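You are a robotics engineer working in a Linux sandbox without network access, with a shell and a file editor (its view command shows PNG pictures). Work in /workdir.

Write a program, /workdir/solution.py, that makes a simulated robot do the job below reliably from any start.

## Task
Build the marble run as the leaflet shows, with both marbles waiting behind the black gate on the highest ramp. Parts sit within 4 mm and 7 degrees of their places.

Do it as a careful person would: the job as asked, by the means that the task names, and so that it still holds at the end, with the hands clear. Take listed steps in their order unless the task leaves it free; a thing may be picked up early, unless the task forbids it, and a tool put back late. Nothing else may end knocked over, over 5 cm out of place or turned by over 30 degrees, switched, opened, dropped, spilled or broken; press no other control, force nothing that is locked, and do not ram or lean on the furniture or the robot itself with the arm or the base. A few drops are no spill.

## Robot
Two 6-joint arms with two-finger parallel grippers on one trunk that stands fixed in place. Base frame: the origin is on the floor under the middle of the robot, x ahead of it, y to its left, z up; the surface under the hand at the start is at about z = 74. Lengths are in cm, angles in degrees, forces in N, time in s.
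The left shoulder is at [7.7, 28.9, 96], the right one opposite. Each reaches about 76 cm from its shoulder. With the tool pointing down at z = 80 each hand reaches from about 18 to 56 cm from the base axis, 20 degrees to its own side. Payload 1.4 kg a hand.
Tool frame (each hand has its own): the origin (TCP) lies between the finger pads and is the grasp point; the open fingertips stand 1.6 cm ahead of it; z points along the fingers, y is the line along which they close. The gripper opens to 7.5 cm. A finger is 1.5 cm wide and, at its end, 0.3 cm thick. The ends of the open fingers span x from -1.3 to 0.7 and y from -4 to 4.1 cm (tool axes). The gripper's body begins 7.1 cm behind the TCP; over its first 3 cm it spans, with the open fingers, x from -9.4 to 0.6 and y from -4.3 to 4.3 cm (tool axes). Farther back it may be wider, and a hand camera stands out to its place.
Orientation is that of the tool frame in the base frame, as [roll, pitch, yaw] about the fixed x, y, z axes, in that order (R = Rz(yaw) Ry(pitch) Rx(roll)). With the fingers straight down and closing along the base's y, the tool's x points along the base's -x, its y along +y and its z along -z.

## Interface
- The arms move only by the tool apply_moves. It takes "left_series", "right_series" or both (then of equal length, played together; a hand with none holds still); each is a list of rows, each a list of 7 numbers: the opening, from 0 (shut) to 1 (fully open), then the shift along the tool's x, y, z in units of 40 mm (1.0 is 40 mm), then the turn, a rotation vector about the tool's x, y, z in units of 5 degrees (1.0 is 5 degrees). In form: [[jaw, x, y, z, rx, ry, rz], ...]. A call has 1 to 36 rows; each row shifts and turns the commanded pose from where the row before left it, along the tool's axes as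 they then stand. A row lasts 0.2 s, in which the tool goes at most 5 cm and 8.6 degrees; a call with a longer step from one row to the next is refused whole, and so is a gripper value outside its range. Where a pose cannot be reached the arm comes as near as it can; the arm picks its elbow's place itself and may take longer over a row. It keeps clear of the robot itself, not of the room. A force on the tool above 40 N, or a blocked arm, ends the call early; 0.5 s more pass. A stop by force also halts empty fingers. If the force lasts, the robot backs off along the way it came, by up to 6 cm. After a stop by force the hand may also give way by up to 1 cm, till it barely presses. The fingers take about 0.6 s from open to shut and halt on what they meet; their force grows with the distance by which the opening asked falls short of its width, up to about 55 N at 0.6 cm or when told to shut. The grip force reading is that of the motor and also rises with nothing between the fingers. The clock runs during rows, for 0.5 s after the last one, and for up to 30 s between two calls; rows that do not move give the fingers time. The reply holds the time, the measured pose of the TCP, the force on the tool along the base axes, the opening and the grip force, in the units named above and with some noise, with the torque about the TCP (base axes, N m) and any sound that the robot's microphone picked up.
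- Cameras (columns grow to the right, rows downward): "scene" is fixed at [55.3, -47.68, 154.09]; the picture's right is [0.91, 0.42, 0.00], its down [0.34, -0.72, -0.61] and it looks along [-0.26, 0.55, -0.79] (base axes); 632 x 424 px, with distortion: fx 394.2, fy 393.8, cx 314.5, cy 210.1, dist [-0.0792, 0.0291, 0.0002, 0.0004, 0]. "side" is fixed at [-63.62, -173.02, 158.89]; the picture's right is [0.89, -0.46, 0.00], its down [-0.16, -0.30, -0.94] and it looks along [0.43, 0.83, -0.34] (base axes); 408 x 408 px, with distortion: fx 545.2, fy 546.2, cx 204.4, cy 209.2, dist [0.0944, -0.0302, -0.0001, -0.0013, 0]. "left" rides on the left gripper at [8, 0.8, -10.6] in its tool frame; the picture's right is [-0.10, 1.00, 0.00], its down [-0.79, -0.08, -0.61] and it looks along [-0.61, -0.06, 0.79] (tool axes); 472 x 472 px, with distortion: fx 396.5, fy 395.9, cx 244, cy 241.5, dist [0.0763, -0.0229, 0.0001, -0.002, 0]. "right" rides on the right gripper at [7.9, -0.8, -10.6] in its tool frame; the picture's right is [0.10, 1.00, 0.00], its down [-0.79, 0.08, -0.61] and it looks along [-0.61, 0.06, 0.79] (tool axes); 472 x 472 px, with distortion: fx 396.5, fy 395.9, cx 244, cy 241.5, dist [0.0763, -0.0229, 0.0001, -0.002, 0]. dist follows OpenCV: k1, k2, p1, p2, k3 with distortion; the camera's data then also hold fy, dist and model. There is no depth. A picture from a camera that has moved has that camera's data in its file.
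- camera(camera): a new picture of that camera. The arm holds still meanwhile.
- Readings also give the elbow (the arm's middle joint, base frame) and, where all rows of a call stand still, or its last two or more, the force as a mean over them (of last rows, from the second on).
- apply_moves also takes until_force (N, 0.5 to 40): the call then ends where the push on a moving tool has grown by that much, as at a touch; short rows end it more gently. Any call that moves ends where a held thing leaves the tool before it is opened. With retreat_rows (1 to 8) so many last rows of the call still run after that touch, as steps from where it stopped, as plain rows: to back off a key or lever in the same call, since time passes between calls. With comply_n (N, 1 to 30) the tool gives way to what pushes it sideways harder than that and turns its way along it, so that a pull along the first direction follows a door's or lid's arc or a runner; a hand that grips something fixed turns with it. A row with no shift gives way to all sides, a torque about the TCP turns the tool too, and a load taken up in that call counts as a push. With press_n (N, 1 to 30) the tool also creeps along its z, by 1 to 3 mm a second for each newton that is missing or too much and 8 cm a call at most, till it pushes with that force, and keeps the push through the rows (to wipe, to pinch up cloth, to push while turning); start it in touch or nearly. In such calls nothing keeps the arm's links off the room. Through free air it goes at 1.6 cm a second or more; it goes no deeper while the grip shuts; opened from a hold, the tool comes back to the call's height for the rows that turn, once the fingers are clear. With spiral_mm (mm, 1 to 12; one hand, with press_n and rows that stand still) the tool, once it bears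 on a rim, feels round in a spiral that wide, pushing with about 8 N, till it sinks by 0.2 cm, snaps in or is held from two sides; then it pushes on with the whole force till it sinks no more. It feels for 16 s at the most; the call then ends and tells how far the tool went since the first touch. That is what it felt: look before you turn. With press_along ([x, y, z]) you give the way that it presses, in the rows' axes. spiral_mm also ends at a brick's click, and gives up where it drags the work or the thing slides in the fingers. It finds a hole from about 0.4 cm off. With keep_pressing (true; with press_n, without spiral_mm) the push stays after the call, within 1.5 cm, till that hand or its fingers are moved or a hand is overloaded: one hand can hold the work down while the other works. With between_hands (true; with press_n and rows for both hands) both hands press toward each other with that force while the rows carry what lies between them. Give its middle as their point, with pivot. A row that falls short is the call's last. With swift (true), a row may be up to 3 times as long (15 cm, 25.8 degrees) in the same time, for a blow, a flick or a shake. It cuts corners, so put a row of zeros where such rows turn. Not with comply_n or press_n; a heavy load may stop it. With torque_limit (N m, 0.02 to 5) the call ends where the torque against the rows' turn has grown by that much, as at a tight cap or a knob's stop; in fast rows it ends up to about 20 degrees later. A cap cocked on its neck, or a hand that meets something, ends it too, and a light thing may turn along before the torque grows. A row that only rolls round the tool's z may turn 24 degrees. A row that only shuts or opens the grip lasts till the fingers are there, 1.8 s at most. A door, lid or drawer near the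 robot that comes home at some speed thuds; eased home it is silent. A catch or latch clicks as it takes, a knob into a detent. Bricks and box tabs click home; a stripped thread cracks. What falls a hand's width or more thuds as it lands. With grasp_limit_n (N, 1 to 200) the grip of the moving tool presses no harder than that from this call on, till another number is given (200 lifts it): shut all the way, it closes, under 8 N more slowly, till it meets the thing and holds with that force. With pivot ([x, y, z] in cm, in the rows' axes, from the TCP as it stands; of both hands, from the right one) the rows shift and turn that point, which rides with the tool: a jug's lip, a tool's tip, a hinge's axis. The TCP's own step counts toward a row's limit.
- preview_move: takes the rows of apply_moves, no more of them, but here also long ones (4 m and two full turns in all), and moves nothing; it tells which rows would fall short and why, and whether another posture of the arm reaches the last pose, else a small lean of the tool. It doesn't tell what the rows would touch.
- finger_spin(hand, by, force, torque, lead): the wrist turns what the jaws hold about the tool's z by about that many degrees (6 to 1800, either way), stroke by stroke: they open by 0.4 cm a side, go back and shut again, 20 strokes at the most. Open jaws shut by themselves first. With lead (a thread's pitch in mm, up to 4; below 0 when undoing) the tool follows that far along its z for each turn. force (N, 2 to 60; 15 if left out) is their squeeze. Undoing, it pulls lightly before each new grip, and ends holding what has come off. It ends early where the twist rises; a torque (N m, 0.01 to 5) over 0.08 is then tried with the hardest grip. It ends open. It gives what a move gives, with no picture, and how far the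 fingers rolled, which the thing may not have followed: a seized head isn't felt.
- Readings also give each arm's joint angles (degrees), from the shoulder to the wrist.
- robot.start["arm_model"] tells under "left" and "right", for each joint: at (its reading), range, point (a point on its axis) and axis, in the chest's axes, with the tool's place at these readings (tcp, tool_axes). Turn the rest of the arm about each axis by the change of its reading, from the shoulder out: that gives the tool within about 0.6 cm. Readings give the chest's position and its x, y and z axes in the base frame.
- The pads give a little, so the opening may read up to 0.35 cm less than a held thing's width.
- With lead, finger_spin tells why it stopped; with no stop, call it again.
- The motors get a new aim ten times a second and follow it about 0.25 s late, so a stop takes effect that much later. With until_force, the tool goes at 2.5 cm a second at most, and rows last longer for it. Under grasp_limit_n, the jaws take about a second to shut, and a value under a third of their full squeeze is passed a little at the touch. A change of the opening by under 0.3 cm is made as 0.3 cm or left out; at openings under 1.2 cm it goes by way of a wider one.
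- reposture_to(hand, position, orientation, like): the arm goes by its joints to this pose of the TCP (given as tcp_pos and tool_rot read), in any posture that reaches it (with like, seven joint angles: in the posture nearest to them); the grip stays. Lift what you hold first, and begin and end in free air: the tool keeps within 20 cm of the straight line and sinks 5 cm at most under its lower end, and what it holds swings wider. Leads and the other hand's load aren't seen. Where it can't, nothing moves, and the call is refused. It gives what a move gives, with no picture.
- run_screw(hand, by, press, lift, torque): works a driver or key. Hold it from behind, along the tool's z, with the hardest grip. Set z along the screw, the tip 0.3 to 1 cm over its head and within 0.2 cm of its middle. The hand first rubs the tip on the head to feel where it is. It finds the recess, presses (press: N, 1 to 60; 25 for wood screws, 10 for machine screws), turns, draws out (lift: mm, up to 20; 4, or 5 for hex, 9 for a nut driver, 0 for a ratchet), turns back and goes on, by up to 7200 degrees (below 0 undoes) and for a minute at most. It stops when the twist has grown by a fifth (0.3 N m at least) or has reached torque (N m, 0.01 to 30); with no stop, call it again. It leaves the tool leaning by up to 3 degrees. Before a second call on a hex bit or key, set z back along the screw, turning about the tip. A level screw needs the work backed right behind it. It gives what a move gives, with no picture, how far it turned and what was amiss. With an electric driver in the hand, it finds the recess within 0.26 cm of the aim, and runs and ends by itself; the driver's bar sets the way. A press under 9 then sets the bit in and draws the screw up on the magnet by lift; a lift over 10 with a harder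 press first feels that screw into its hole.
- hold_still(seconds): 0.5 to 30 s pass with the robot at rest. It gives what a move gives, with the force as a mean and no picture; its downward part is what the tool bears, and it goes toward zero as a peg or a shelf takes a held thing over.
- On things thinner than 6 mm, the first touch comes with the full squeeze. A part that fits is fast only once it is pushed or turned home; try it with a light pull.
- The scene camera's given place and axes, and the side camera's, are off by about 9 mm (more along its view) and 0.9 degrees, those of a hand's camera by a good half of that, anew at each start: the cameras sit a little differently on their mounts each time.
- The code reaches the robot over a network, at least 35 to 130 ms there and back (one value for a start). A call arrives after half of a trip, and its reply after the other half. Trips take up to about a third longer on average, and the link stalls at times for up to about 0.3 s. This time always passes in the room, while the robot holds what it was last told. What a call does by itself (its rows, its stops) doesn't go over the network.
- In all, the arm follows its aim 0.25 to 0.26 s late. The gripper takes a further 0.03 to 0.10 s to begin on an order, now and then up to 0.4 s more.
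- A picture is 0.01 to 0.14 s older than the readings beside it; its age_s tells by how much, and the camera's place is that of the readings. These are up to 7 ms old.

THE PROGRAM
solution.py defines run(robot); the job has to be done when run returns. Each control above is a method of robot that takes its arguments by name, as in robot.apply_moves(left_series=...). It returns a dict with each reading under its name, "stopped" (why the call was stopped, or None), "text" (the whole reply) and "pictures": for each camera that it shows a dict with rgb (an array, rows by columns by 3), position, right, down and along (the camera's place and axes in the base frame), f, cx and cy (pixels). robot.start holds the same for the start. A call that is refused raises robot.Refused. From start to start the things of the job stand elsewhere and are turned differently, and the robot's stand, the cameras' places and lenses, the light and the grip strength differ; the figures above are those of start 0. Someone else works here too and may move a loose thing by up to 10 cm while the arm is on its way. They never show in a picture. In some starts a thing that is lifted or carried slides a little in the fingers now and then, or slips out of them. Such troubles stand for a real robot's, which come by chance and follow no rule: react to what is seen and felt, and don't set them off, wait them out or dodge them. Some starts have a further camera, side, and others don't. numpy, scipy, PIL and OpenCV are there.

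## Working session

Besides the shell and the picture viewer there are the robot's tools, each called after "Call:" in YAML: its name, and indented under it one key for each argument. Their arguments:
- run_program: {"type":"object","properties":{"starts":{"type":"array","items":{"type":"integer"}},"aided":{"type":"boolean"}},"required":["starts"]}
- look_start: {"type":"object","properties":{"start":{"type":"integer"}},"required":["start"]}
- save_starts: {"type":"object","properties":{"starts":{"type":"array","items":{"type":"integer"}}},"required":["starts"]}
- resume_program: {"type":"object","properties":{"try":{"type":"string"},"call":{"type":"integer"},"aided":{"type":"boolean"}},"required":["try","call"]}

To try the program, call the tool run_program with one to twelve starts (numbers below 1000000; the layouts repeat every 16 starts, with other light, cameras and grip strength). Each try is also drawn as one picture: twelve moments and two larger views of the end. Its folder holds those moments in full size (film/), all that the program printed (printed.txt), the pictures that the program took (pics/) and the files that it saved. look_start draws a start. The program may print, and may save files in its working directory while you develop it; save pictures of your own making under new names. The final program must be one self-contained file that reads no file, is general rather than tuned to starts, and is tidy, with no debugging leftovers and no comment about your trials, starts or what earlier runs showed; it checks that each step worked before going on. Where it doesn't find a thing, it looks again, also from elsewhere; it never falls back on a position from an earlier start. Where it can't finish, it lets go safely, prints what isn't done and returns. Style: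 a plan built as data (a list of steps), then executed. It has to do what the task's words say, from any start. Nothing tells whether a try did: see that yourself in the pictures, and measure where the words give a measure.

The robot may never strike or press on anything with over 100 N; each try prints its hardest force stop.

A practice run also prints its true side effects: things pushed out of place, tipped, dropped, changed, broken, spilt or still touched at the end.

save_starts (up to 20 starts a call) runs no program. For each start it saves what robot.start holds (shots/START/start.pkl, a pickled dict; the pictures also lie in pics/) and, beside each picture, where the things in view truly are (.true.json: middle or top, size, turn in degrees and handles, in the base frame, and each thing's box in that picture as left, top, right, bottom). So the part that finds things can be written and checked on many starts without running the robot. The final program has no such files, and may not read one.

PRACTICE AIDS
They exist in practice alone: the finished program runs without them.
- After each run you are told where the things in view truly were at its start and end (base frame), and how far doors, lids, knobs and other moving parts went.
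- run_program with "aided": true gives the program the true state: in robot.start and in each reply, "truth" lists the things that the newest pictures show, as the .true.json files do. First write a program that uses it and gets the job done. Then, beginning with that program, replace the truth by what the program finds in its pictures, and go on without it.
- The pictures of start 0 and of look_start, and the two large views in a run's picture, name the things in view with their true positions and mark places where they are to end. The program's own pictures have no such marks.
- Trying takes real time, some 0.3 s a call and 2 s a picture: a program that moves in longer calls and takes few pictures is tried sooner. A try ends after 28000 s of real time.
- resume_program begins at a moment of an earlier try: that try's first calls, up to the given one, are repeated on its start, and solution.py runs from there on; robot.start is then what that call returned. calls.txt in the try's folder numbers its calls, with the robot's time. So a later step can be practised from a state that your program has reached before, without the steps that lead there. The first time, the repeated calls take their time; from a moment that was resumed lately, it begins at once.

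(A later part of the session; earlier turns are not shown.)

```bash
cd /workdir; cat src/c_parts.py src/d_chain.py
```

```text
# ---------------------------------------------------------------- the parts (cm)

TABLE, BOARD, DECK = 74.0, 74.9, 77.0       # tops of the table, the parts boards and the base
POSTS = {'blue': 5.8, 'green': 9.4, 'yellow': 13.0, 'red': 16.6}
SOCKETS = {'blue': flat(6, -1, 0, 90), 'green': flat(-1, -6, 0, 0),     # x: the way its ramp runs
           'yellow': flat(-6, 1, 0, -90), 'red': flat(1, 6, 0, 180)}
RING = (6.0, 6.6)
PEGS = [(0.6, y) for y in (-8.8, -2.4, 4.0, 10.4)]
HOMES = {'ramp': ('ramp board', [flat(*peg, 0.3, yaw) for peg in PEGS for yaw in (0, 180)]),
         'gate': ('post board', [flat(4.5, -2.5, 0)])}
SOCKET_DEPTH, COLLAR_DEPTH, SLOT, MARBLE = 2.4, 2.1, 2.84, 1.25
FALL = math.tan(math.radians(8))
TROUGH = np.array([[1, 0, 0, 0], [0, 1, 0, 0], [-FALL, 0, 1, 2.43], [0, 0, 0, 1]])

Grasp = collections.namedtuple('Grasp', 'tool width opening cost')


def finger_rings(opening, side):
    """A finger's sections from its end back to the palm, in the tool's frame."""
    sections = [(1.55, -0.55, 0.27), (-1.2, -3.0, 0.75), (-4.0, -5.5, 1.9), (-6.6, -9.4, 2.5)]
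    return np.array([[(x, side * (opening / 2 + y), z)
                      for x, y in ((0.58, 0), (0.58, thick), (back, 0.3), (back, 0))]
                     for z, back, thick in sections])


@functools.lru_cache(None)
def gripper(opening):
    """The hand's body at an opening, and dots all over it."""
    body = Shape()
    body.solids = [block((-9.4, 0.6), (-4.5, 4.5), (-10.1, -6.6)),
                   block((-8.6, -0.2), (-4.2, 4.2), (-14, -10.1)),
                   block((-0.2, 8), (-1.2, 1.2), (-12.6, -11.2)),
                   block((6.8, 9.4), (-2, 2), (-12.2, -9.4))]
    dots = []
    for solid in body.solids:
        sides = zip(solid.corners.min(0), solid.corners.max(0))
        grid = np.array(list(itertools.product(*(np.linspace(a, b, math.ceil((b - a) / 2.2) + 1)
                                                 for a, b in sides))))
        dots += list(grid[solid.distance(grid) > -0.01])
    for side in (-1, 1):
        rings = finger_rings(opening, side)
        for low, high, rows in zip(rings, rings[1:], (5, 3, 3)):
            body.solids.append(Solid(np.r_[low, high]))
            for inner, outer, outer_back, inner_back in np.linspace(low, high, rows + 1):
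                count = math.ceil((inner[0] - inner_back[0]) / 1.5) + 1
                dots += [*np.linspace(inner, inner_back, count), *np.linspace(outer, outer_back, count)]
    return body, np.unique(np.round(dots, 3), axis=0)


def hand_dots(opening):
    """Dots all over the hand, and a margin for each that grows away from the fingertips."""
    dots = gripper(round(opening, 1))[1]
    return dots, 0.7 * ramp_up(-dots[:, 2], 1, 8)


def hand_shape(opening, own):
    """What of a hand can hide things from a camera: from its own, the palm and fingers alone."""
    shape, solids = Shape(), gripper(round(opening, 1))[0].solids
    shape.solids = solids[:1] + solids[4:] if own else solids
    return shape


def finger_edges(opening):
    """The outline of the two fingers as their own hand's camera sees it."""
    edges = Shape(step=0.2)
    outer = np.array([(0.57, 0.27, 1.3), (0.585, 0.74, -1.2), (0.595, 1.9, -4.0)])
    outer[0, 1] = 0.305
    inner = np.array([(-0.64, 0, 1.4), (-1.775, 0, 0.14), (-5.5, 0.25, -4.0)])
    end = np.array([(0.57, 0.03, 1.51), (0.57, 0.24, 1.51)])
    for side in (-1, 1):
        for line, out in ((outer, side * EY), (inner, -side * EY), (end, EZ)):
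            line = (line + (0, opening / 2, 0)) * (1, side, 1)
            for a, b in zip(line, line[1:]):
                for point in edges.along(a, b):
                    edges.add_samples([point, unit(b - a), out, out], Shape.OUTER, '')
    return edges


def grasps(point, across, way, leans, width, gap=1.3, depth=0.6, cost=0.0):
    """Grasps that close across a point, coming in along a way that leans about the closing line."""
    for side, lean in itertools.product((1, -1), leans):
        y, z = side * across, turn(across * lean) @ way
        tool = pose(point, np.c_[np.cross(y, z), y, z]) @ pose((0.15, 0, -depth))
        yield Grasp(tool, width, min(width + gap, 7.5), cost + min(abs(lean), 90) / 150)


class Kind:
    """What a sort of part looks like, how it can lie and how it can be held."""

    def __init__(self, shape, solids=None, turns=(0,), flips=(), holds=(), weight_at=None, step=0.5,
                 force=45):
        self.shape, self.solids, self.step, self.force = shape, solids or shape.solids, step, force
        self.hider = shape
        corners = np.concatenate([solid.corners for solid in self.solids])
        self.corners, self.box = corners, block(*zip(corners.min(0), corners.max(0)))
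        self.hull, self.middle, self.radius = Solid(corners), self.box.middle, self.box.radius
        edges = [np.linspace(a, b, math.ceil(np.linalg.norm(b - a) / 1.5) + 1)
                 for solid in self.solids for a, b, _, _ in solid.edges()]
        dots = np.concatenate(edges)
        self.dots = dots[np.unique(np.round(dots / 0.7), axis=0, return_index=True)[1]]
        self.same = np.array([pose(axes=turn(EZ * yaw) @ turn(flip))
                              for flip in (0 * EX, *flips) for yaw in turns])
        self.period = 360 / len(turns)
        self.grasps = [grasp for grasp in holds if self.takes(grasp)]
        self.rests = self.resting(self.middle if weight_at is None else np.array(weight_at))

    def distance(self, points):
        out = self.box.distance(points)
        near = out < 4
        if near.any():
            out[near] = np.min([solid.distance(points[near]) for solid in self.solids], axis=0)
        return out

    def takes(self, grasp):
        """Whether the hand fits round the part, open and shut."""
        _, shut = gripper(grasp.width + 0.1)
        palm = shut[shut[:, 2] < -6]
        return (self.distance(apply(grasp.tool, shut)).min() > 0.02
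                and self.distance(apply(grasp.tool, palm)).min() > 0.6)

    def resting(self, centre):
        """The poses in which the part can lie on a level surface, upright first."""
        hull, downs, rests = self.hull, [], []
        for k in np.argsort(hull.normals[:, 2]):
            normal, offset = hull.normals[k], hull.offsets[k]
            foot = centre - (centre @ normal + offset + 0.01) * normal
            known = any((self.same[:, :3, :3] @ normal @ down > 0.97).any() for down in downs)
            if hull.distance(foot) < -0.005 and not known:
                downs.append(normal)
                axes = Rotation.align_vectors([-EZ], [normal])[0].as_matrix()
                rests.append(pose((0, 0, -offset), axes))
        return rests

    def yaws(self, rest):
        """The turns about the vertical at which the part, lying so, looks different."""
        if not len(self.shape.rows):
            return [0]
        alike = sum((rest @ same @ inverse(rest))[2, 2] > 0.99 for same in self.same)
        span = np.hypot(*(apply(rest, self.corners) - apply(rest, self.middle))[:, :2].T).max()
        count = 1 if alike > 8 else math.ceil(2 * np.pi / alike * span / self.step / 1.3)
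        return np.arange(count) * 360 / alike / count

    def levelled(self, place):
        """The pose set straight, if it is close to one in which the part can lie."""
        ups = np.array([(place @ same @ inverse(rest))[:3, 2] for rest in self.rests for same in self.same])
        up = ups[ups[:, 2].argmax()]
        if up[2] < 0.99 or not len(self.shape.rows):
            return place
        return swung(place, np.r_[0, 0, 0, np.degrees(np.cross(up, EZ))], apply(place, self.middle))


def make_base():
    shape = Shape([block((-10, 10), (-10, 10), (-3, 0))], 'wood', 0.5)
    for colour, socket in SOCKETS.items():
        rim = Shape([block((-1.5, 1.5), (-1.5, 1.5), (-0.5, 0.02), socket)], colour)
        shape.add_samples(rim.rows[rim.rows[:, 0, 2] > 0.01], Shape.OUTER, colour)
    for radius, out in ((3.33, 1), (3.02, -1)):
        shape.add_circle(radius, 0.3, 1, out, 'white', RING)
    return Kind(shape, step=0.7)


def make_board(length, fittings):
    shape = Shape([block((-8, 8), (-length / 2, length / 2), (-0.9, 0))], 'wood', 0.6)
    shape.add([block((x - a, x + a), (y - b, y + b), (0, height))
               for x, y, a, b, height in fittings], '')
    kind = Kind(shape, step=0.8)
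    kind.hider = Shape()
    kind.hider.solids = shape.solids[1:]
    return kind


def make_leaflet():
    sheet = block((-21, 21), (0, 0.2), (0, 29.7), pose(axes=turn((-26.8, 0, 0))))
    return Kind(Shape([sheet], 'white', 1.2), step=1.5,
                solids=[sheet, Solid(np.r_[sheet.corners, [(-15, 19.3, 0), (15, 19.3, 0)]])])


def make_post(colour):
    half = POSTS[colour] / 2
    holds = [*grasps((0, 0, half - 1.3), EY, -EZ, range(-100, 101, 10), 2.0, gap=1.6),
             *grasps((0, 0, max(half - 4.5, 0)), EY, -EZ, range(-120, 121, 15), 2.0, gap=1.6, cost=1.0)]
    return Kind(Shape([block((-1, 1), (-1, 1), (-half, half))], colour, 0.2),
                turns=(0, 90, 180, 270), flips=[180 * EX], holds=holds, step=0.4)


def make_ramp():
    high, low = -6.9, 5.7
    collar = np.array(list(itertools.product((-1.46, 1.46), (-1.46, 1.46), (0.0, 1.0))))
    collar[:, 2] *= TROUGH[2, 3] - FALL * collar[:, 0]
    solids = [block((high, low), (-1.9, 1.9), (0, 0.31), TROUGH),
              block((high, low), (1.6, 1.9), (0, 1.6), TROUGH),
              block((high, low), (-1.9, -1.6), (0, 1.6), TROUGH),
              block((high, high + 4.3), (-1.9, -1.6), (0, 3.1), TROUGH),
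              block((high, high + 0.3), (-1.9, 1.9), (0, 1.6), TROUGH), Solid(collar)]
    ribs = [block((SLOT + 0.25 * a, SLOT + 0.45 * a), (1.36 * b, 1.6 * b), (0.31, 1.58), TROUGH)
            for a in (-1, 1) for b in (-1, 1)]
    holds = []
    for x, cost in ((0, 0), (-1.6, 0.4), (1.6, 0.5), (-4.8, 1.2), (4.4, 1.4)):
        holds += grasps(apply(TROUGH, (x, 0, 0.8)), EY, -EZ, range(-170, 181, 10), 3.8, cost=cost)
    for side in (-1, 1):
        holds += grasps((0, 0, 1.0), EX, side * EY, range(-90, 91, 15), 2.92, cost=2.0)
    return Kind(Shape(solids + ribs), solids, holds=holds, weight_at=(-0.8, 0, 2.9))


def make_cup():
    shape = Round(2.95, 2.8, 'orange', 0.3)
    for radius, z, up, out in ((2.95, 2.8, 1, 1), (2.65, 2.8, 1, -1), (2.95, 0, -1, 1)):
        shape.add_circle(radius, z, up, out, 'orange')
    holds = [*grasps((0, 0, 1.7), EY, -EZ, range(-60, 61, 15), 5.9, gap=1.6),
             *grasps((0, 0, 1.1), EY, -EZ, range(120, 241, 30), 5.9, gap=1.6)]
    return Kind(shape, turns=range(0, 360, 15), holds=holds, force=18)


def make_gate():
    solids = [block((-0.2, 0.2), (-1.55, 1.55), (0, 2.3)), block((-0.2, 0.2), (-1.2, 1.2), (2.3, 3.7))]
    holds = [*grasps((0, 0, 3.2), EY, -EZ, range(-70, 71, 10), 2.4, gap=1.6, depth=0.9),
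             *grasps((0, 0, 3.0), EX, -EZ, range(-70, 71, 10), 0.4, gap=1.8, cost=0.8),
             *grasps((0, 0, 0.8), EY, -EZ, range(-170, 181, 20), 3.1, depth=1.2, cost=1.0),
             *grasps((0, 0, 0.8), EX, -EZ, range(90, 271, 30), 0.4, gap=1.8, cost=1.0)]
    return Kind(Shape(solids, 'black', 0.15), turns=(0, 180), holds=holds, step=0.3)


def make_marble():
    holds = list(grasps((0, 0, 0), EY, -EZ, [0], 2.5, gap=1.6, depth=0.85))[:1]
    kind = Kind(Round(MARBLE, 0, 'teal', 0.15), turns=range(0, 360, 15), holds=holds, step=0.4,
                flips=[lean * EY for lean in range(-60, 61, 15) if lean], force=15)
    kind.rests = [pose((0, 0, MARBLE))]
    return kind


def make_kinds():
    holders = [(x, y, 1.5, 1.5, 1.4) for x in (-4, 3.5) for y in (5, 11)]
    holders += [(4.5, -2.5, 0.6, 2.1, 0.8), (2.5, -9.8, 0.8, 0.8, 0.3), (-4.5, -9.8, 0.8, 0.8, 0.3)]
    pegs = [(x, y, 1.0, 1.0, 2.3) for x, y in PEGS]
    return {'base': make_base(), 'leaflet': make_leaflet(),
            'post board': make_board(28, holders), 'ramp board': make_board(27, pegs),
            'cup': make_cup(), 'ramp': make_ramp(), 'gate': make_gate(), 'marble': make_marble(),
            **{colour + ' post': make_post(colour) for colour in POSTS}}
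# ---------------------------------------------------------------- kinematics

JOINTS = [0, 1, 3, 4, 5, 6]               # the six readings that belong to real joints
DOWN = np.diag([-1.0, 1.0, -1.0])


def about(axis, degrees):
    """Rotation matrices about one of the three axes."""
    angle = np.radians(degrees)
    i, j = (axis + 1) % 3, (axis + 2) % 3
    m = np.zeros(np.shape(angle) + (3, 3))
    m[..., axis, axis] = 1
    m[..., i, i] = m[..., j, j] = np.cos(angle)
    m[..., j, i] = np.sin(angle)
    m[..., i, j] = -np.sin(angle)
    return m


class Chain:
    """An arm's geometry: a turning foot, three parallel joints, and a wrist that swings and rolls."""

    def __init__(self, model, chest):
        point = np.array(model['point'])[JOINTS] + chest
        at = np.array(model['at'])[JOINTS]
        self.limits = np.array(model['range'])[JOINTS].T
        self.hand = model['axis'][0][2]
        self.foot = np.r_[point[0, :2], point[1, 2]]
        heading = about(2, self.hand * at[0])
        upper, fore, wrist = np.diff(point[1:5], axis=0) @ heading
        down = about(1, at[1:4].sum())[:, 2]
        self.offset = (point[1] - point[0]) @ heading[:, 0]
        self.lengths = np.linalg.norm(upper), np.linalg.norm(fore), wrist @ down
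        self.kink = math.degrees(math.atan2(fore[0], fore[2])) - at[1] - at[2]
        self.tip = np.zeros(3)
        bare = self.tool(at)
        self.tip = (model['tcp'] + np.asarray(chest) - bare[:3, 3]) @ bare[:3, :3]

    def links(self, q):
        """For joint angles: shoulder, elbow, wrist, hand pivot; the joints' axes; the tool's pose."""
        q = np.asarray(q, float)
        heading = about(2, self.hand * q[..., 0])
        pitches = np.cumsum(q[..., 1:4], axis=-1) + (0, self.kink, 0)
        points = [self.foot + self.offset * heading[..., 0]]
        for i, length in enumerate(self.lengths):
            frame = heading @ about(1, pitches[..., i])
            points.append(points[-1] + length * frame[..., 2])
        axes = frame @ about(0, self.hand * (q[..., 4] - 90)) @ about(2, self.hand * q[..., 5])
        tool = np.zeros(q.shape[:-1] + (4, 4))
        tool[..., :3, :3], tool[..., :3, 3], tool[..., 3, 3] = axes, points[-1] + axes @ self.tip, 1
        pins = [self.hand * heading[..., 2], *[heading[..., 1]] * 3,
                self.hand * frame[..., 0], self.hand * axes[..., 2]]
        return np.stack(points, axis=-2), np.stack(pins, axis=-2), tool

    def tool(self, q):
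        return self.links(q)[2]

    def slopes(self, q, point):
        """Shift (cm) and turn (degrees) of a point on the hand for one degree of each joint."""
        points, pins, _ = self.links(q)
        centres = np.r_[[self.foot], points, points[-1:]]
        return np.r_[np.radians(np.cross(pins, point - centres)).T, pins.T]

    def torques(self, q):
        """Roughly what the arm's own weight puts on each joint, in N m."""
        points, pins, tool = self.links(q)
        palm = tool[..., :3, 3] + tool[..., :3, :3] @ (-4, 0, -9)
        shoulder, elbow, wrist, pivot = np.moveaxis(points, -2, 0)
        masses = [(1, 1.0, (shoulder + elbow) / 2), (2, 1.0, (elbow + wrist) / 2),
                  (3, 0.8, pivot), (5, 0.7, palm)]
        out = np.zeros(np.shape(q))
        for joint, centre in enumerate([shoulder, elbow, wrist, pivot, pivot], 1):
            lever = sum(kg * (place - centre) for last, kg, place in masses if last >= joint)
            out[..., joint] = 0.0981 * (pins[..., joint, :] * np.cross(lever, -EZ)).sum(axis=-1)
        return out

    def solve(self, tool):
        """Joint angles for tool poses, elbow up, and how many degrees they are from any limit."""
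        upper, fore, wrist = self.lengths
        pivot = tool[..., :3, 3] - tool[..., :3, :3] @ self.tip - self.foot
        heading = np.degrees(np.arctan2(pivot[..., 1], pivot[..., 0]))
        m = about(2, -heading) @ tool[..., :3, :3]
        pitch = np.arctan2(m[..., 0, 2], m[..., 2, 2]) % (2 * np.pi)
        out = np.hypot(pivot[..., 0], pivot[..., 1]) - self.offset - wrist * np.sin(pitch)
        up = pivot[..., 2] - wrist * np.cos(pitch)
        stretch = (out ** 2 + up ** 2 - upper ** 2 - fore ** 2) / (2 * upper * fore)
        bend = np.arccos(np.clip(stretch, -1, 1))
        lean = np.arctan2(out, up) - np.arctan2(fore * np.sin(bend), upper + fore * np.cos(bend))
        lean, bend, pitch = np.degrees([lean, bend, pitch])
        elbow = bend - self.kink
        q = np.stack([self.hand * heading, lean, elbow, pitch - lean - elbow,
                      90 - self.hand * np.degrees(np.arcsin(np.clip(m[..., 1, 2], -1, 1))),
                      self.hand * np.degrees(np.arctan2(m[..., 1, 0], m[..., 1, 1]))], axis=-1)
        return q, self.room(q)

    def room(self, q):
        room = np.minimum(q - self.limits[0], self.limits[1] - q).min(axis=-1)
        return np.minimum(room, (q[..., 2] + self.kink - 14) / 2)
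```

```bash
cd /workdir; cat src/e_arm.py src/f_world.py
```

```text
# ---------------------------------------------------------------- one arm

class Trouble(Exception):
    """Something did not go as it should; the step is looked at afresh."""


SAG = np.array([0, -0.35, 0, 0, 0, 0])                  # middle of each joint's friction band
SLACK = np.array([0.47, 1.65, 0.85, 0.8, 0.75, 0.8])    # half its width, in degrees
PULSE_GAIN = np.array([0.3, 0.9, 0.6, 0.5, 0.5, 0.5])
NIMBLE = np.array([0.5, 0.15, 0.15, 0.5, 0.6, 1.5])     # how gladly a joint is used for trimming
ERROR_SPREAD = np.array([[2.0] * 6,                             # joint offsets
                         [1e-3, 0.15, 0.2, 0.4, 0.8, 0.5],      # bending for each N m
                         [1.2, 1.2, 0.7, 0.5, 0.5, 0.5],        # pose of the arm's foot
                         [0.2, 0.2, 0.2, 1.0, 1.0, 1.0]]).ravel()   # pose of the hand
BALL_RADII = np.array([5.0, 5.0, 6.0, 5.0, 4.5, 4.5, 5.0, 5.0, 4.5, 4.5])


class Arm:
    """An arm with soft, sticky joints whose readings are off by errors that can be calibrated.

    q is the joints' reading, aim what they were last told, and pose the tool's true pose.
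    """

    def __init__(self, robot, name):
        start = robot.start
        self.robot, self.name = robot, name
        self.chain = Chain(start['arm_model'][name], start['chest position'])
        self.slack = np.array([SLACK, SLACK])           # for moves down and up a joint's range
        self.stiction = np.array([SLACK, SLACK])
        self.set_errors(np.zeros(len(ERROR_SPREAD)))
        self.read(start)
        self.mount = inverse(self.chain.tool(self.q)) @ Picture(start['pictures'][name]).eye
        self.opening, self.calibrated, self.grasp = self.width, False, None
        self.resync()

    def set_errors(self, errors):
        self.errors = errors
        self.offsets, self.bending, foot, hand = errors.reshape(4, 6)
        self.foot, self.hand = swung(np.eye(4), foot, self.chain.foot), nudge(hand)

    def true_angles(self, q):
        q = q + self.offsets
        return q + self.bending * self.chain.torques(q)

    def tool(self, q):
        return self.foot @ self.chain.tool(self.true_angles(q)) @ self.hand

    @property
    def pose(self):
        return self.tool(self.q)

    def joints_for(self, tool):
        """Readings at which the tool truly has these poses, and their room to the limits."""
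        angles, room = self.chain.solve(inverse(self.foot) @ tool @ inverse(self.hand))
        q = angles - self.offsets - self.bending * self.chain.torques(angles)
        return q, np.where(room > -6, self.chain.room(q), room)

    def balls(self, q):
        """Centres of balls that cover the arm from the shoulder to the hand."""
        points, pins, tool = self.chain.links(self.true_angles(q))
        shoulder, elbow, wrist, pivot = np.moveaxis(points, -2, 0)
        centres = [shoulder + (elbow - shoulder) * k for k in (0.4, 0.7, 1)]
        centres += [elbow + (wrist - elbow) * k for k in (0.25, 0.5, 0.75, 1)]
        centres += [pivot, pivot - 5 * self.chain.hand * pins[..., 4, :], pivot + 5 * tool[..., :3, 2]]
        return apply(self.foot, np.stack(centres, axis=-2))

    def shape(self):
        """The arm's links as they hide things from a camera."""
        shape, balls = Shape(), np.r_[[self.chain.foot - 8 * EZ], self.balls(self.q)]
        corners = 3.8 * np.r_[np.eye(3), -np.eye(3), unit(list(itertools.product((-1, 1), repeat=3)))]
        shape.solids = [Solid(np.r_[balls[a] + corners, balls[b] + corners])
                        for a, b in ((0, 3), (3, 7), (7, 10), (8, 9))]
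        return shape

    def calibrate(self, sights, base, doubt):
        """Fit the errors to sights of the base: (reading, its pose to the camera, covariance).

        The base may stand about doubt cm off the given pose; its fitted pose is returned.
        """
        qs, seens, covers = map(np.array, zip(*sights))
        whiten = inverse(np.linalg.cholesky(covers + np.diag([0.08] * 3 + [0.13] * 3) ** 2))
        centre = pose(base[:3, 3])

        def placed(z):
            return swung(base, doubt * np.r_[z[:2], 0, 0, 0, z[2]], base[:3, 3])

        def misses(z):
            self.set_errors(z[3:] * ERROR_SPREAD)
            off = inverse(centre) @ self.tool(qs) @ self.mount @ seens @ inverse(placed(z)) @ centre
            return np.r_[(whiten @ six_of(off)[..., None]).ravel(), z]

        z = np.zeros(3 + len(ERROR_SPREAD))
        for _ in range(4):
            now = misses(z)
            slopes = np.array([misses(z + step) - now for step in 1e-3 * np.eye(len(z))]).T * 1e3
            z = z - np.linalg.lstsq(slopes, now, rcond=None)[0]
        self.misfit = np.linalg.norm(misses(z)[:-len(z)].reshape(-1, 6), axis=1)
        return placed(z)

    def read(self, reply):
        """Take in a reply; the tool's place refines the coarser joint readings."""
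        q = np.array(reply[self.name + '_joint angles'])[JOINTS]
        place = self.chain.tool(q)[:3, 3]
        slopes = self.chain.slopes(q, place)[:3]
        off = np.array(reply[self.name + '_tcp_pos']) - place
        self.q = q + slopes.T @ np.linalg.solve(slopes @ slopes.T + 0.1 * np.eye(3), off)
        self.width = reply[self.name + '_grip_width']

    def resync(self):
        """Make the command known again, by telling the arm to be where it is."""
        self.aim = self.q.copy()
        tool = self.chain.tool(self.q)
        try:
            self.read(self.robot.reposture_to(
                hand=self.name, position=tool[:3, 3].tolist(), like=np.insert(self.q, 2, 0).tolist(),
                orientation=Rotation.from_matrix(tool[:3, :3]).as_euler('xyz', degrees=True).tolist()))
        except self.robot.Refused:
            pass

    def send(self, aims, **options):
        """Play joint aims, one to a row."""
        path = [self.aim]
        for aim in np.clip(aims, self.chain.limits[0] + 0.2, self.chain.limits[1] - 0.2):
            distance, angle = gap(*self.chain.tool(np.array([path[-1], aim])))
            path += list(np.linspace(path[-1], aim, int(max(distance / 4.6, angle / 8)) + 2)[1:])
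        tools = self.chain.tool(np.array(path))
        steps = six_of(inverse(tools[:-1]) @ tools[1:]) / (4, 4, 4, 5, 5, 5)
        rows = np.c_[np.full(len(steps), min(self.opening / 7.5, 1)), steps]
        for some in np.array_split(rows, math.ceil(len(rows) / 36)):
            reply = self.robot.apply_moves(**{self.name + '_series': some.tolist()}, **options)
            self.read(reply)
            if reply['stopped'] or 'out of reach' in reply['text']:
                self.resync()
                raise Trouble(f"the {self.name} arm was stopped: {reply['stopped'] or 'out of reach'}")
        self.aim = path[-1]

    def lengths(self, path):
        """How long each step of a joint path is, in cm or the like."""
        tools = self.chain.tool(path)
        steps = six_of(inverse(tools[:-1]) @ tools[1:])
        return np.max([np.linalg.norm(steps[:, :3], axis=1), np.linalg.norm(steps[:, 3:], axis=1) / 1.9,
                       np.abs(np.diff(path, axis=0)).max(axis=1) / 2], axis=0)

    def follow(self, path, pace, free=True):
        """Go along a joint path at some cm a row, each joint led by the width of its friction."""
        times = np.r_[0, np.cumsum(self.lengths(path) / pace + 1e-6)]
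        ticks = np.linspace(0, times[-1], math.ceil(times[-1]) + 1)
        qs = np.array([np.interp(ticks, times, joint) for joint in path.T]).T
        qs = np.r_[qs[:1], qs[:1], qs, qs[-1:], qs[-1:]]
        qs = (qs[:-2] + 2 * qs[1:-1] + qs[2:]) / 4
        way, aims = np.zeros(6), []
        for before, q in zip(qs, qs[1:]):
            way = np.where(np.abs(q - before) > 0.004, np.sign(q - before), way)
            way *= np.ptp(path, axis=0) > 0.12
            aims.append(q + SAG + way * np.where(way > 0, *self.slack[::-1]))
        self.send(aims + aims[-1:] * 2 + [path[-1] + SAG])
        short = (path[-1] - self.q) * way
        if free and np.abs(path[-1] - self.q).max() > 1.5:
            self.resync()
        elif free:
            for j in np.flatnonzero(np.abs(path[-1] - path[0]) > 2):
                self.slack[int(way[j] > 0), j] += 0.25 * short[j]
            self.slack = np.clip(self.slack, 0.4 * SLACK, 1.8 * SLACK)

    def line(self, goal):
        """The joint path on which the tool goes straight to a pose."""
        now = self.pose
        step = six_of(inverse(now) @ goal)
        count = math.ceil(max(np.linalg.norm(step[:3]), np.linalg.norm(step[3:]) / 2)) + 2
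        path, room = self.joints_for(np.array([now @ nudge(step * k) for k in np.linspace(0, 1, count)]))
        if room[1:].min() < min(0.5, room[0]):
            raise Trouble(f'the {self.name} arm cannot reach that far')
        return np.r_[[self.q], path[1:]]

    def slide(self, goal, pace=0.8, free=True):
        self.follow(self.line(goal), pace, free)

    def pulse(self, step):
        """Move joints by fractions of a degree, with a short push beyond their friction."""
        way, before, rest = np.sign(step) * (np.abs(step) > 0.035), self.q, self.q + SAG
        push = rest + way * (np.where(way > 0, *self.stiction[::-1]) + np.abs(step) / PULSE_GAIN)
        self.send([rest, push, push, rest + step * np.abs(way)])
        short = (step - (self.q - before)) * way / PULSE_GAIN
        for j in np.flatnonzero(way):
            self.stiction[int(way[j] > 0), j] += 0.4 * np.clip(short[j], -0.6, 0.6)
        self.stiction = np.clip(self.stiction, 0.3 * SLACK, 2 * SLACK)

    def miss(self, goal, point, sinking):
        """What is left to go for a point on the hand, and how the joints act on that.

        If the shoulder is yet to sink to the goal's height, it is what will be left then.
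        """
        now = self.pose
        at = apply(now, point)
        left = np.r_[apply(goal, point) - at, turn_of(goal[:3, :3] @ now[:3, :3].T)]
        slopes = self.chain.slopes(self.true_angles(self.q), apply(inverse(self.foot), at))
        if sinking:
            across = np.eye(6) - np.outer(slopes[:, 1] / slopes[2, 1], np.eye(6)[2])
            return across @ left, across @ slopes
        return left, slopes

    def trim(self, goal, point, near, straight, sinking=False, tries=10):
        """Bring a point on the hand within near (cm) and straight (degrees) of a goal."""
        scale = np.repeat([near, straight], 3)
        for _ in range(tries):
            left, slopes = self.miss(goal, point, sinking)
            left, slopes = left / scale, slopes / scale[:, None]
            if np.linalg.norm(left.reshape(2, 3), axis=1).max() < 1:
                return True
            damping = np.diag(0.25 / NIMBLE ** 2) * min(1, 0.06 / near) ** 2
            step = np.linalg.solve(slopes.T @ slopes + damping, slopes.T @ left)
            self.pulse(step / max(1, np.abs(step).max() / 1.2))
        return False

    def sink(self, point, drop):
        """Lower a point on the hand by the shoulder alone, so that no other joint jerks."""
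        _, slopes = self.miss(self.pose, point, False)
        self.follow(np.array([self.q, self.q - np.eye(6)[1] * drop / slopes[2, 1]]), 0.15, free=False)

    def grip(self, opening, force=200):
        self.opening = opening
        self.send([self.q + SAG] * 3, grasp_limit_n=force)
# ---------------------------------------------------------------- what stands where

FIXTURES = {'base': (26, 64, -18, 18), 'post board': (24, 58, -46, -12),    # where to look for them
            'ramp board': (24, 58, 10, 46), 'leaflet': (48, 86, -25, 25)}
PARTS = {**{colour + ' post': 1 for colour in POSTS}, 'cup': 1, 'marble': 2, 'gate': 1, 'ramp': 4}
TABLE_AREA = (12, 76, -56, 56)
TOUR = [(x, y) for y in (-28, 28, 0, -44, 44) for x in (30, 46, 62)]
STAND = [block((-10, 15), (-44, 44), (81, 87.5)), block((-7, 1), (-4, 4), (81, 170))]
GOOD_MATCH = collections.defaultdict(lambda: 0.45, {'ramp': 0.56, 'leaflet': 0.25, 'base': 0.4,
                                                    'post board': 0.3, 'ramp board': 0.3})

Freedom = collections.namedtuple('Freedom', 'things frame spread')


class Thing:
    """A part or fixture; local is its pose on its carrier (an arm or the base) or in the room."""

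    def __init__(self, name, kind, place):
        self.name, self.kind, self.local, self.carrier = name, kind, place, None
        self.doubt = 1.2            # how far off its pose may be, in cm

    @property
    def pose(self):
        return self.carrier.pose @ self.local if self.carrier else self.local

    @pose.setter
    def pose(self, place):
        self.local = inverse(self.carrier.pose) @ place if self.carrier else place

    @property
    def centre(self):
        return apply(self.pose, self.kind.middle)

    def pass_to(self, carrier):
        place, self.carrier = self.pose, carrier
        self.pose = place

    def sliding(self, reach, height=0.35, tilt=0.6):
        """The freedom to lie some cm elsewhere on the same surface."""
        yaw = min(np.degrees(reach / self.kind.radius) * 0.7, 12)
        return Freedom([self], pose(self.centre), (reach, reach, height, tilt, tilt, yaw))


class World:
    """The robot's picture of the table, and the ways to bring it up to date."""

    def __init__(self, robot):
        self.robot, self.kinds = robot, make_kinds()
        self.arms = [Arm(robot, name) for name in ('right', 'left')]
        self.things, self.mirages = [], []

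    def named(self, name):
        return [thing for thing in self.things if thing.name == name]

    def carried(self, carrier):
        return [thing for thing in self.things if thing.carrier is carrier]

    def other(self, arm):
        return self.arms[arm is self.arms[0]]

    def missing(self, name):
        return PARTS.get(name, 1) - len(self.named(name))

    # -- room to move

    def distances(self, points, radii, skip):
        """For each set of balls, the least distance to the table and the things on it."""
        out = (points[..., 2] - TABLE - radii).min(axis=1)
        low, high = points.min(axis=1), points.max(axis=1)
        for thing in self.things:
            if thing not in skip:
                place = thing.pose
                corners = apply(place, thing.kind.box.corners)
                apart = np.maximum(low - corners.max(axis=0), corners.min(axis=0) - high).max(axis=1)
                near = apart < np.minimum(out, 6) + radii.max()
                if near.any():
                    gaps = thing.kind.distance(apply(inverse(place), points[near])) - radii
                    out[near] = np.minimum(out[near], gaps.min(axis=1) - max(thing.doubt - 0.5, 0))
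        return np.minimum(out, 6)

    def clearance(self, arm, qs, opening, skip=(), load=(), partner=None):
        """The least distance from the arm, in each posture, to anything else.

        load are dots on what it carries; partner is the other arm's posture, if that counts.
        """
        balls, (dots, radii) = arm.balls(qs), hand_dots(opening)
        dots = apply(arm.tool(qs), np.r_[dots, np.reshape(load, (-1, 3))])
        radii = np.r_[radii, np.zeros(len(load))]
        skip = [*skip, *self.carried(arm)]
        gaps = [self.distances(dots, radii, skip), self.distances(balls, BALL_RADII, skip)]
        points = np.concatenate([dots[:, ::3], balls], axis=1)
        radii = np.r_[radii[::3], BALL_RADII]
        gaps += [(solid.distance(points) - radii - 0.5).min(axis=1) for solid in STAND]
        if partner is not None:
            other = self.other(arm)
            local = apply(inverse(other.tool(partner)), points)
            gaps += [(solid.distance(local) - radii).min(axis=1)
                     for solid in hand_shape(other.width, False).solids]
            gaps += [(np.linalg.norm(points - ball, axis=2) - radii - radius).min(axis=1)
                     for ball, radius in zip(other.balls(partner), BALL_RADII)]
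        return np.min(gaps, axis=0)

    # -- pictures

    def look(self, arm=None):
        """A new picture from an arm's hand, or else from the scene camera."""
        name = arm.name if arm else 'scene'
        picture = Picture(self.robot.camera(camera=name)['pictures'][name])
        picture.arm = arm
        if arm:
            picture.eye = arm.pose @ arm.mount
            picture.blank(hand_shape(arm.width, True).solids, arm.pose)
        picture.hiders = [(hand_shape(a.width, a is arm), a.pose) for a in self.arms]
        picture.hiders += [(a.shape(), np.eye(4)) for a in self.arms if a is not arm]
        if not arm:
            self.realign(picture)
        return picture

    def realign(self, picture):
        """Correct the scene camera's pose by the things whose poses are well known."""
        known = [thing for thing in self.things if thing.doubt < 0.5 and thing.name != 'ramp']
        if known:
            fit = self.refit(picture, Freedom(known, picture.eye, (0.9, 0.9, 1.3, 0.9, 0.9, 0.9)), tries=4000)
            picture.eye = known[0].pose @ inverse(fit.poses[known[0]]) @ picture.eye

    def hiders(self, picture, thing):
        """What may stand between the camera and a thing, with its pose to the camera."""
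        eye, to_camera = picture.eye[:3, 3], inverse(picture.eye)
        ray = thing.centre - eye
        found = list(picture.hiders)
        for other in self.things:
            share = np.clip((other.centre - eye) @ ray / (ray @ ray), 0, 1)
            aside = np.linalg.norm(eye + share * ray - other.centre)
            if other is not thing and aside < other.kind.radius + thing.kind.radius:
                found.append((other.kind.hider, other.pose))
        return [(shape, to_camera @ place) for shape, place in found]

    def refit(self, picture, *freedoms, tries=600):
        """Fit things to a picture within some freedoms; the result's poses are not yet taken over."""
        starts = {thing: thing.pose for freedom in freedoms for thing in freedom.things}
        to_camera = inverse(picture.eye)

        def poses(x):
            now = dict(starts)
            for (things, frame, _), six in zip(freedoms, x.reshape(-1, 6)):
                move = frame @ nudge(six) @ inverse(frame)
                now.update({thing: move @ now[thing] for thing in things})
            return now

        fit = Fit([(picture, thing.kind.shape, self.hiders(picture, thing)) for thing in starts],
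                  lambda x: [to_camera @ place for place in poses(x).values()],
                  np.concatenate([freedom.spread for freedom in freedoms]), tries)
        fit.poses = poses(fit.x)
        return fit

    @staticmethod
    def enough(picture, name):
        """The match above which a thing counts as seen; the scene camera's edges are softer."""
        return GOOD_MATCH[name] * (1.0 if picture.arm else 0.6)

    def confirm(self, picture, thing, reach):
        """Bring a loose thing's pose up to date. None if the picture shows too little of it."""
        before = thing.pose
        thing.pose = thing.kind.levelled(before)
        fit = self.refit(picture, thing.sliding(reach, *(() if picture.arm else (0.02, 0.02))))
        good = fit.match > self.enough(picture, thing.name)
        if fit.share < (0.25 if good else 0.5) or fit.count < 12:
            good = None
        thing.pose = fit.poses[thing] if good else before
        if good and picture.arm:
            thing.doubt = 0.3
        return good

    def review(self, picture, things):
        """Check the loose ones of these things against a picture; forget parts that are gone."""
        for thing in things:
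            if not thing.carrier and thing.name != 'base' and picture.shows(thing.centre):
                found = self.confirm(picture, thing, max(thing.doubt, 0.4))
                if found is False and thing.name in PARTS and not self.confirm(picture, thing, 1.5):
                    self.forget(thing)

    def forget(self, thing):
        self.things.remove(thing)
        if thing.doubt > 0.5:
            self.mirages.append(thing)

    # -- finding things

    def ground(self, point):
        """Height of the surface under a point."""
        for thing in self.things:
            if thing.name in FIXTURES and thing.name != 'leaflet':
                local = apply(inverse(thing.pose), point) * (1, 1, 0) - 0.1 * EZ
                if thing.kind.solids[0].distance(local) < 0:
                    return DECK if thing.name == 'base' else BOARD
        return TABLE

    def guesses(self, picture, name, rest):
        """The likeliest poses in a picture for a thing that lies in a certain way."""
        kind, eye = self.kinds[name], picture.eye[:3, 3]
        distance = (eye[2] - BOARD) / max(-picture.eye[2, 2], 0.5)
        shrink = max(1, round(picture.focal[0] / distance * kind.step / 1.1) / 2)
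        if shrink not in picture.sweeps:
            picture.sweeps[shrink] = Sweep(picture, shrink)
        yaws, level = kind.yaws(rest), TABLE if name in FIXTURES else BOARD
        if name in FIXTURES and name != 'base':
            yaws = yaws[np.abs(wrap(yaws + 90)) < 40]
        found = picture.sweeps[shrink].best(kind.shape, raised(rest, level), yaws,
                                            FIXTURES.get(name, TABLE_AREA), kind.step, 14)
        for _, place in found:
            ray = apply(place, kind.middle) - eye
            for height in (DECK, BOARD, TABLE)[2 * (name in FIXTURES):]:
                moved = pose(ray * (height - level) / ray[2]) @ place
                if self.ground(apply(moved, kind.middle)) >= height:
                    break
            yield moved

    def find_base(self, picture, rough):
        """The base's fit to a hand camera's picture whose own pose is only roughly known."""
        base, = self.named('base')
        place, spread = base.pose, rough * np.array([0.7, 0.7, 0.5, 1.2, 1.2, 1.2])
        best = self.refit(picture, Freedom([base], pose(place[:3, 3]), spread), tries=3000)
        if best.match < 0.6:
            for base.pose in itertools.islice(self.guesses(picture, 'base', base.kind.rests[0]), 6):
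                fit = self.refit(picture, Freedom([base], pose(base.pose[:3, 3]), spread), tries=1500)
                best = max(best, fit, key=lambda fit: fit.score)
            base.pose = place
        return best if best.match > GOOD_MATCH['base'] and best.count > 120 else None

    def crowded(self, thing):
        """Whether a newly seen thing would take up the room of a known one."""
        for other in self.things:
            if (thing.name in PARTS) == (other.name in PARTS) or other.name == 'leaflet':
                for a, b in ((thing, other), (other, thing)):
                    dots = apply(inverse(a.pose) @ b.pose, np.r_[b.kind.dots, [b.kind.middle]])
                    body = a.kind.hull if a.name == b.name else a.kind
                    if body.distance(dots).min() < -0.7 * max(a.doubt, b.doubt):
                        return True
        return any(thing.name == other.name and np.linalg.norm(thing.centre - other.centre) < 1.5
                   for other in self.mirages)

    def adopt(self, picture, name, places, expected=False):
        """Take the best-fitting of these poses for missing things of a kind."""
        found = []
        for place in places:
            thing = Thing(name, self.kinds[name], place)
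            if picture.shows(thing.centre) and not self.crowded(thing):
                freedom = thing.sliding(max(0.6, thing.kind.step), *(() if picture.arm else (0.02, 0.02)))
                fit = self.refit(picture, freedom, tries=300)
                least = self.enough(picture, name) * (0.7 if expected and name != 'ramp' else 1)
                if fit.match > least and fit.share > 0.45 and fit.count > 20:
                    thing.pose, thing.doubt = fit.poses[thing], 0.5 if picture.arm else 1.2
                    found.append(((fit.match - 0.12) * fit.share, thing))
        for _, thing in sorted(found, key=lambda item: -item[0]):
            if self.missing(name) and not self.crowded(thing):
                self.things.append(thing)

    def hints(self, picture, name, fallen):
        """The few places in a picture that look most like a missing part."""
        rests, found = self.kinds[name].rests, []
        for rest in rests[1:] if fallen else rests[:1]:
            for place in self.guesses(picture, name, rest):
                thing = Thing(name, self.kinds[name], place)
                if not self.crowded(thing):
                    fit = self.refit(picture, thing.sliding(0.6, 0.02, 0.02), tries=300)
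                    found.append(((fit.match - 0.12) * fit.share, thing.centre))
        places = []
        for score, place in sorted(found, key=lambda item: -item[0]):
            if score > 0.1 and all(np.linalg.norm(place - other) > 8 for other in places):
                places.append(place)
        return places[:2]

    def discover(self, picture, names, fallen=False):
        """Search a picture for missing things: at home on their boards, upright, or any way up."""
        for name in names:
            board, homes = HOMES.get(name, ('', []))
            for board in self.named(board) if self.missing(name) else ():
                self.adopt(picture, name, [board.pose @ home for home in homes], True)
            rests = self.kinds[name].rests
            if self.missing(name):
                places = [place for rest in (rests if fallen else rests[:1])
                          for place in self.guesses(picture, name, rest)]
                self.adopt(picture, name, places)
```

```bash
cd /workdir; cat src/g_plan.py
```

```text
# ---------------------------------------------------------------- planning

LOOK_BACK = 7.0             # how far before a grasp the hand stops to look
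LIFT = 4.5                  # how far a part is lifted straight up from where it stood
MEETING = ((22, -12, 99), (38, 12, 113))        # where one hand may pass a part to the other
HAND_OVER = 3.0             # what that costs, against grasps that are awkward or tight
Hold = collections.namedtuple('Hold', 'arm grasp turn cost')    # turn: which symmetry of the part
PARKS = [np.array([foot, lean, elbow, 75, 90, 0.0])
         for foot in (-55, -25, 5) for lean, elbow in ((-35, 85), (-10, 65))]


class Planner:
    """Chooses postures and paths that keep clear of everything known."""

    def __init__(self, world):
        self.world = world
        self.random = np.random.default_rng(0)
        self.failed = collections.Counter()

    def way(self, arm, goal, skip=()):
        """Legs of a joint path to a posture, each with its pace; None if there is none."""
        load = [dot for thing in self.world.carried(arm) for dot in apply(thing.local, thing.kind.dots)]
        margin, opening = 3.0 if arm.calibrated else 5.0, arm.width if load else arm.opening

        def clear(qs):
            return self.world.clearance(arm, qs, opening, skip, load, self.world.other(arm).q)

        ends = np.array([arm.q, goal])
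        at_ends, places = clear(ends), arm.tool(ends)[:, :3, 3]

        def leg(a, b):
            path = np.linspace(a, b, int(arm.lengths(np.linspace(a, b, 6)).sum() / 1.5) + 2)
            tcp = arm.tool(path)[:, :3, 3]
            if arm.chain.room(path).min() < min(2, arm.chain.room(ends).min() - 0.1):
                return None
            if np.abs(tcp[:, 1]).max() > 62 or tcp[:, 2].max() > 140:
                return None
            away = np.linalg.norm(tcp[:, None] - places, axis=2)
            need = np.minimum((np.minimum(at_ends, 0.7 * at_ends) - 0.2 + 0.15 * away).min(axis=1), margin)
            if (clear(path[::4]) < need[::4]).any():
                return None
            gaps = clear(path)
            pace = np.clip(0.6 * ndimage.minimum_filter1d(gaps, 5), 0.9, 3.6)
            return (path, pace[1:]) if (gaps >= need).all() else None

        legs = {}
        for vias in itertools.islice(self.detours(arm, *ends), 120):
            stops = [tuple(q) for q in (arm.q, *vias, goal)]
            for pair in zip(stops, stops[1:]):
                if pair not in legs:
                    legs[pair] = leg(*pair)
                if legs[pair] is None:
                    break
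            else:
                return [legs[pair] for pair in zip(stops, stops[1:])]
        return None

    def detours(self, arm, start, goal):
        """Lists of postures to pass through, the plainest first."""
        def higher(q):
            tool = arm.tool(q)
            straight, room = arm.joints_for(np.array([raised(tool, 6), backed(tool, 6), raised(tool, 13)]))
            return [*straight[room > 3], *(q - np.eye(6)[1] * lift for lift in (12, 25, 40))]

        yield []
        firsts, lasts = higher(start), higher(goal)
        for via in lasts + firsts:
            yield [via]
        yield from sorted(itertools.product(firsts, lasts), key=lambda two: np.abs(two[0] - start).sum()
                          + np.abs(two[1] - goal).sum())
        while True:
            first, last = (vias[self.random.integers(len(vias))] for vias in (firsts, lasts))
            middle = (first + last) / 2 + self.random.normal(size=6) * (20, 15, 15, 15, 20, 25)
            yield [first, middle - np.eye(6)[1] * 10, last]

    def viewpoints(self, arm, point, distances, margin):
        """Postures from which the hand's camera looks down at a point, the steepest first."""
        eyes = []
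        for slope, distance, side, roll in itertools.product(
                (15, 30, 45), distances, range(0, 360, 30), range(-60, 61, 30)):
            axes = turn(EZ * side) @ turn(EY * (180 - slope)) @ turn(EZ * (roll + 90))
            eyes.append(pose(point - distance * axes[:, 2], axes @ turn(-13 * EX)))
        qs, room = arm.joints_for(np.array(eyes) @ inverse(arm.mount))
        qs = qs[(room > 5) & (np.abs(qs[:, 4] - 90) < 45)]
        return qs[self.world.clearance(arm, qs, 7.5) > margin] if len(qs) else qs

    def park(self, arm, eye):
        """The resting posture that hides the least of the table from the scene camera."""
        table = np.array(list(itertools.product(range(20, 66, 5), range(-45, 46, 5), [TABLE + 3])))
        rays = unit(table - eye)

        def hidden(q):
            tool = arm.tool(q)
            to = np.r_[arm.balls(q), apply(tool, [(-3, 0, -8), (-1, 0, -2)])] - eye
            return (((to ** 2).sum(axis=1) - (rays @ to.T) ** 2) < 6 ** 2).any(axis=1).sum()

        return min(PARKS, key=lambda q: hidden(q) + 0.1 * q[0])

    @staticmethod
    def awkward(arm, qs, room):
        """A cost for postures near a limit, with a bent wrist, or with the camera looking level."""
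        tools = arm.tool(qs)
        tilt = np.degrees(np.arccos(np.clip(-tools[..., 2, 2], -1, 1)))
        gaze = (tools @ arm.mount)[..., 2, 2]
        return (np.maximum(9 - room, 0) / 5 + np.abs(qs[..., 4] - 90) / 150 + np.abs(qs[..., 5]) / 500
                + tilt / 100 + 2 * np.maximum(gaze + 0.6, 0))

    def holds(self, arm, thing, place, grasps, rise):
        """The best way, for each grasp, in which an arm can take a part from a pose or leave it there."""
        best = {}
        for opening in {grasp.opening for grasp in grasps}:
            pairs = [(i, same) for i, grasp in enumerate(grasps) if grasp.opening == opening
                     for same in thing.kind.same]
            tools = place @ np.array([same @ grasps[i].tool for i, same in pairs])
            qs, room = arm.joints_for(np.stack([tools, withdrawn(tools, 3), withdrawn(tools, LOOK_BACK),
                                                raised(tools, rise / 2), raised(tools, rise)], axis=1))
            room = room.min(axis=1)
            able = np.flatnonzero(room > 2.5)
            if not len(able):
                continue
            gaps = self.world.clearance(arm, qs[able].reshape(-1, 6), opening, [thing])
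            gaps = (gaps.reshape(-1, 5) - (0, 0.1, 0.3, 0.1, 0.2)).min(axis=1)
            costs = self.awkward(arm, qs[able, 0], room[able]) + 2 * np.maximum(1.2 - gaps, 0)
            for k, gap_left, cost in zip(able, gaps, costs):
                i, same = pairs[k]
                cost += self.failed[self.key(arm, tools[k])]
                if gap_left > 0.2 and (i not in best or cost < best[i].cost):
                    best[i] = Hold(arm, grasps[i], same, cost)
        return best

    @staticmethod
    def key(arm, tool):
        """Grasps that come from about the same side count as one when they fail."""
        return arm.name, *np.rint(tool[:3, :2].ravel() * 1.5), *np.rint(tool[:3, 3] / 8)

    @functools.lru_cache(None)
    def offers(self, arm):
        """Postures in which an arm can hold a part out to the other."""
        tools = np.tile(np.eye(4), (12000, 1, 1))
        tools[:, :3, :3] = Rotation.random(len(tools), self.random).as_matrix()
        tools[:, :3, 3] = self.random.uniform(*MEETING, (len(tools), 3))
        qs, room = arm.joints_for(np.stack([tools, backed(tools, LOOK_BACK)], axis=1))
        return qs[(room.min(axis=1) > 6) & (tools[:, 2, 2] < 0.2), 0][:600]

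    def hand_overs(self, giver, grasp, thing, wanted):
        """Those of the wanted grasps by which the other hand can take over: index, hold, postures."""
        taker, kind = self.world.other(giver), thing.kind
        offers = self.offers(giver)
        tools, strain = giver.tool(offers), self.awkward(giver, offers, giver.chain.room(offers))
        body = hand_shape(grasp.opening, False).solids[::-1]
        for i, same in itertools.product(wanted, kind.same[::len(kind.same) // 40 + 1]):
            second = kind.grasps[i]
            across = inverse(grasp.tool) @ same @ second.tool
            dots, radii = hand_dots(second.opening)
            dots = apply(np.array([across, backed(across, 3), pose((0, 0, 3)) @ across]), dots)
            gap_left = np.inf
            for solid in body:
                gap_left = min(gap_left, (solid.distance(dots) - radii).min())
                if gap_left < 0.4:
                    break
            else:
                qs, room = taker.joints_for(np.stack([tools @ across, backed(tools @ across, LOOK_BACK)], axis=1))
                room = room.min(axis=1)
                costs = np.where(room > 4, strain + self.awkward(taker, qs[:, 0], room), np.inf) / 4
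                order = [k for k in np.argsort(costs)[:12] if room[k] > 4]
                if order:
                    cost = costs[order[0]] + HAND_OVER + max(1.5 - gap_left, 0)
                    yield i, Hold(taker, second, same, cost), list(zip(offers[order], qs[order]))

    def meeting(self, first, hold, thing, postures):
        """The first of the giver's postures at which both arms keep clear of all else."""
        clearance, load = self.world.clearance, apply(inverse(first.grasp.tool), thing.kind.dots)
        for offer, reaches in postures:
            apart = np.linalg.norm(hold.arm.balls(reaches)[:, :, None] - first.arm.balls(offer), axis=3)
            if ((apart - BALL_RADII - BALL_RADII[:, None]).min() > 2
                    and clearance(first.arm, offer[None], first.grasp.opening, [thing], load) > 3
                    and clearance(hold.arm, reaches, hold.grasp.opening, [thing]).min() > 3
                    and clearance(hold.arm, reaches[1:], hold.grasp.opening, [thing], partner=offer) > 1):
                return offer
        return None

    def route(self, thing, seat, rise):
        """The cheapest actions that bring a part to its seat: (verb, hold, the giver's posture)."""
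        kind, queue, count = thing.kind, [], itertools.count()
        ends = {arm: self.holds(arm, thing, seat, kind.grasps, rise) for arm in self.world.arms}
        least = {arm: min((end.cost + end.grasp.cost for end in found.values()), default=np.inf)
                 for arm, found in ends.items()}

        def push(estimate, *entry):
            if estimate < np.inf:
                heapq.heappush(queue, (estimate, next(count), *entry))

        def reached(cost, hold, end, actions):
            if end:
                push(cost + end.cost + end.grasp.cost, 'done', cost, end, [*actions, ('put', end, None)], None)
            push(cost + HAND_OVER + 0.5 + least[self.world.other(hold.arm)], 'once', cost, hold, actions, None)
            if len(actions) < 2:
                push(cost + 2 * HAND_OVER + 3 + least[hold.arm], 'twice', cost, hold, actions, None)

        if thing.carrier in self.world.arms:
            arm = thing.carrier
            grasp = arm.grasp._replace(tool=inverse(thing.local))
            reached(0, Hold(arm, grasp, None, 0), self.holds(arm, thing, seat, [grasp], rise).get(0), [])
        else:
            for arm in self.world.arms:
                for i, hold in self.holds(arm, thing, thing.pose, kind.grasps, LIFT).items():
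                    reached(hold.cost + 0.5 * hold.grasp.cost, hold, ends[arm].get(i), [('take', hold, None)])
        effort, passed = 0, set()
        while queue and effort < 30000:
            _, _, verb, cost, hold, actions, extra = heapq.heappop(queue)
            other = self.world.other(hold.arm)
            if verb == 'done':
                return actions
            if verb == 'pass':
                first, i, postures = extra
                offer = None if (hold.arm, i) in passed else self.meeting(first, hold, thing, postures)
                if offer is not None:
                    passed.add((hold.arm, i))
                    reached(cost, hold, ends[hold.arm].get(i), [*actions, ('pass', hold, offer)])
            else:
                wanted = ends[other] if verb == 'once' else range(len(kind.grasps))
                effort += len(wanted)
                for i, second, postures in self.hand_overs(hold.arm, hold.grasp, thing, wanted):
                    end = ends[other].get(i)
                    rest = end.cost + end.grasp.cost if end else HAND_OVER + least[hold.arm]
                    push(cost + second.cost + rest, 'pass', cost + second.cost, second, actions, (hold, i, postures))
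        return None
```

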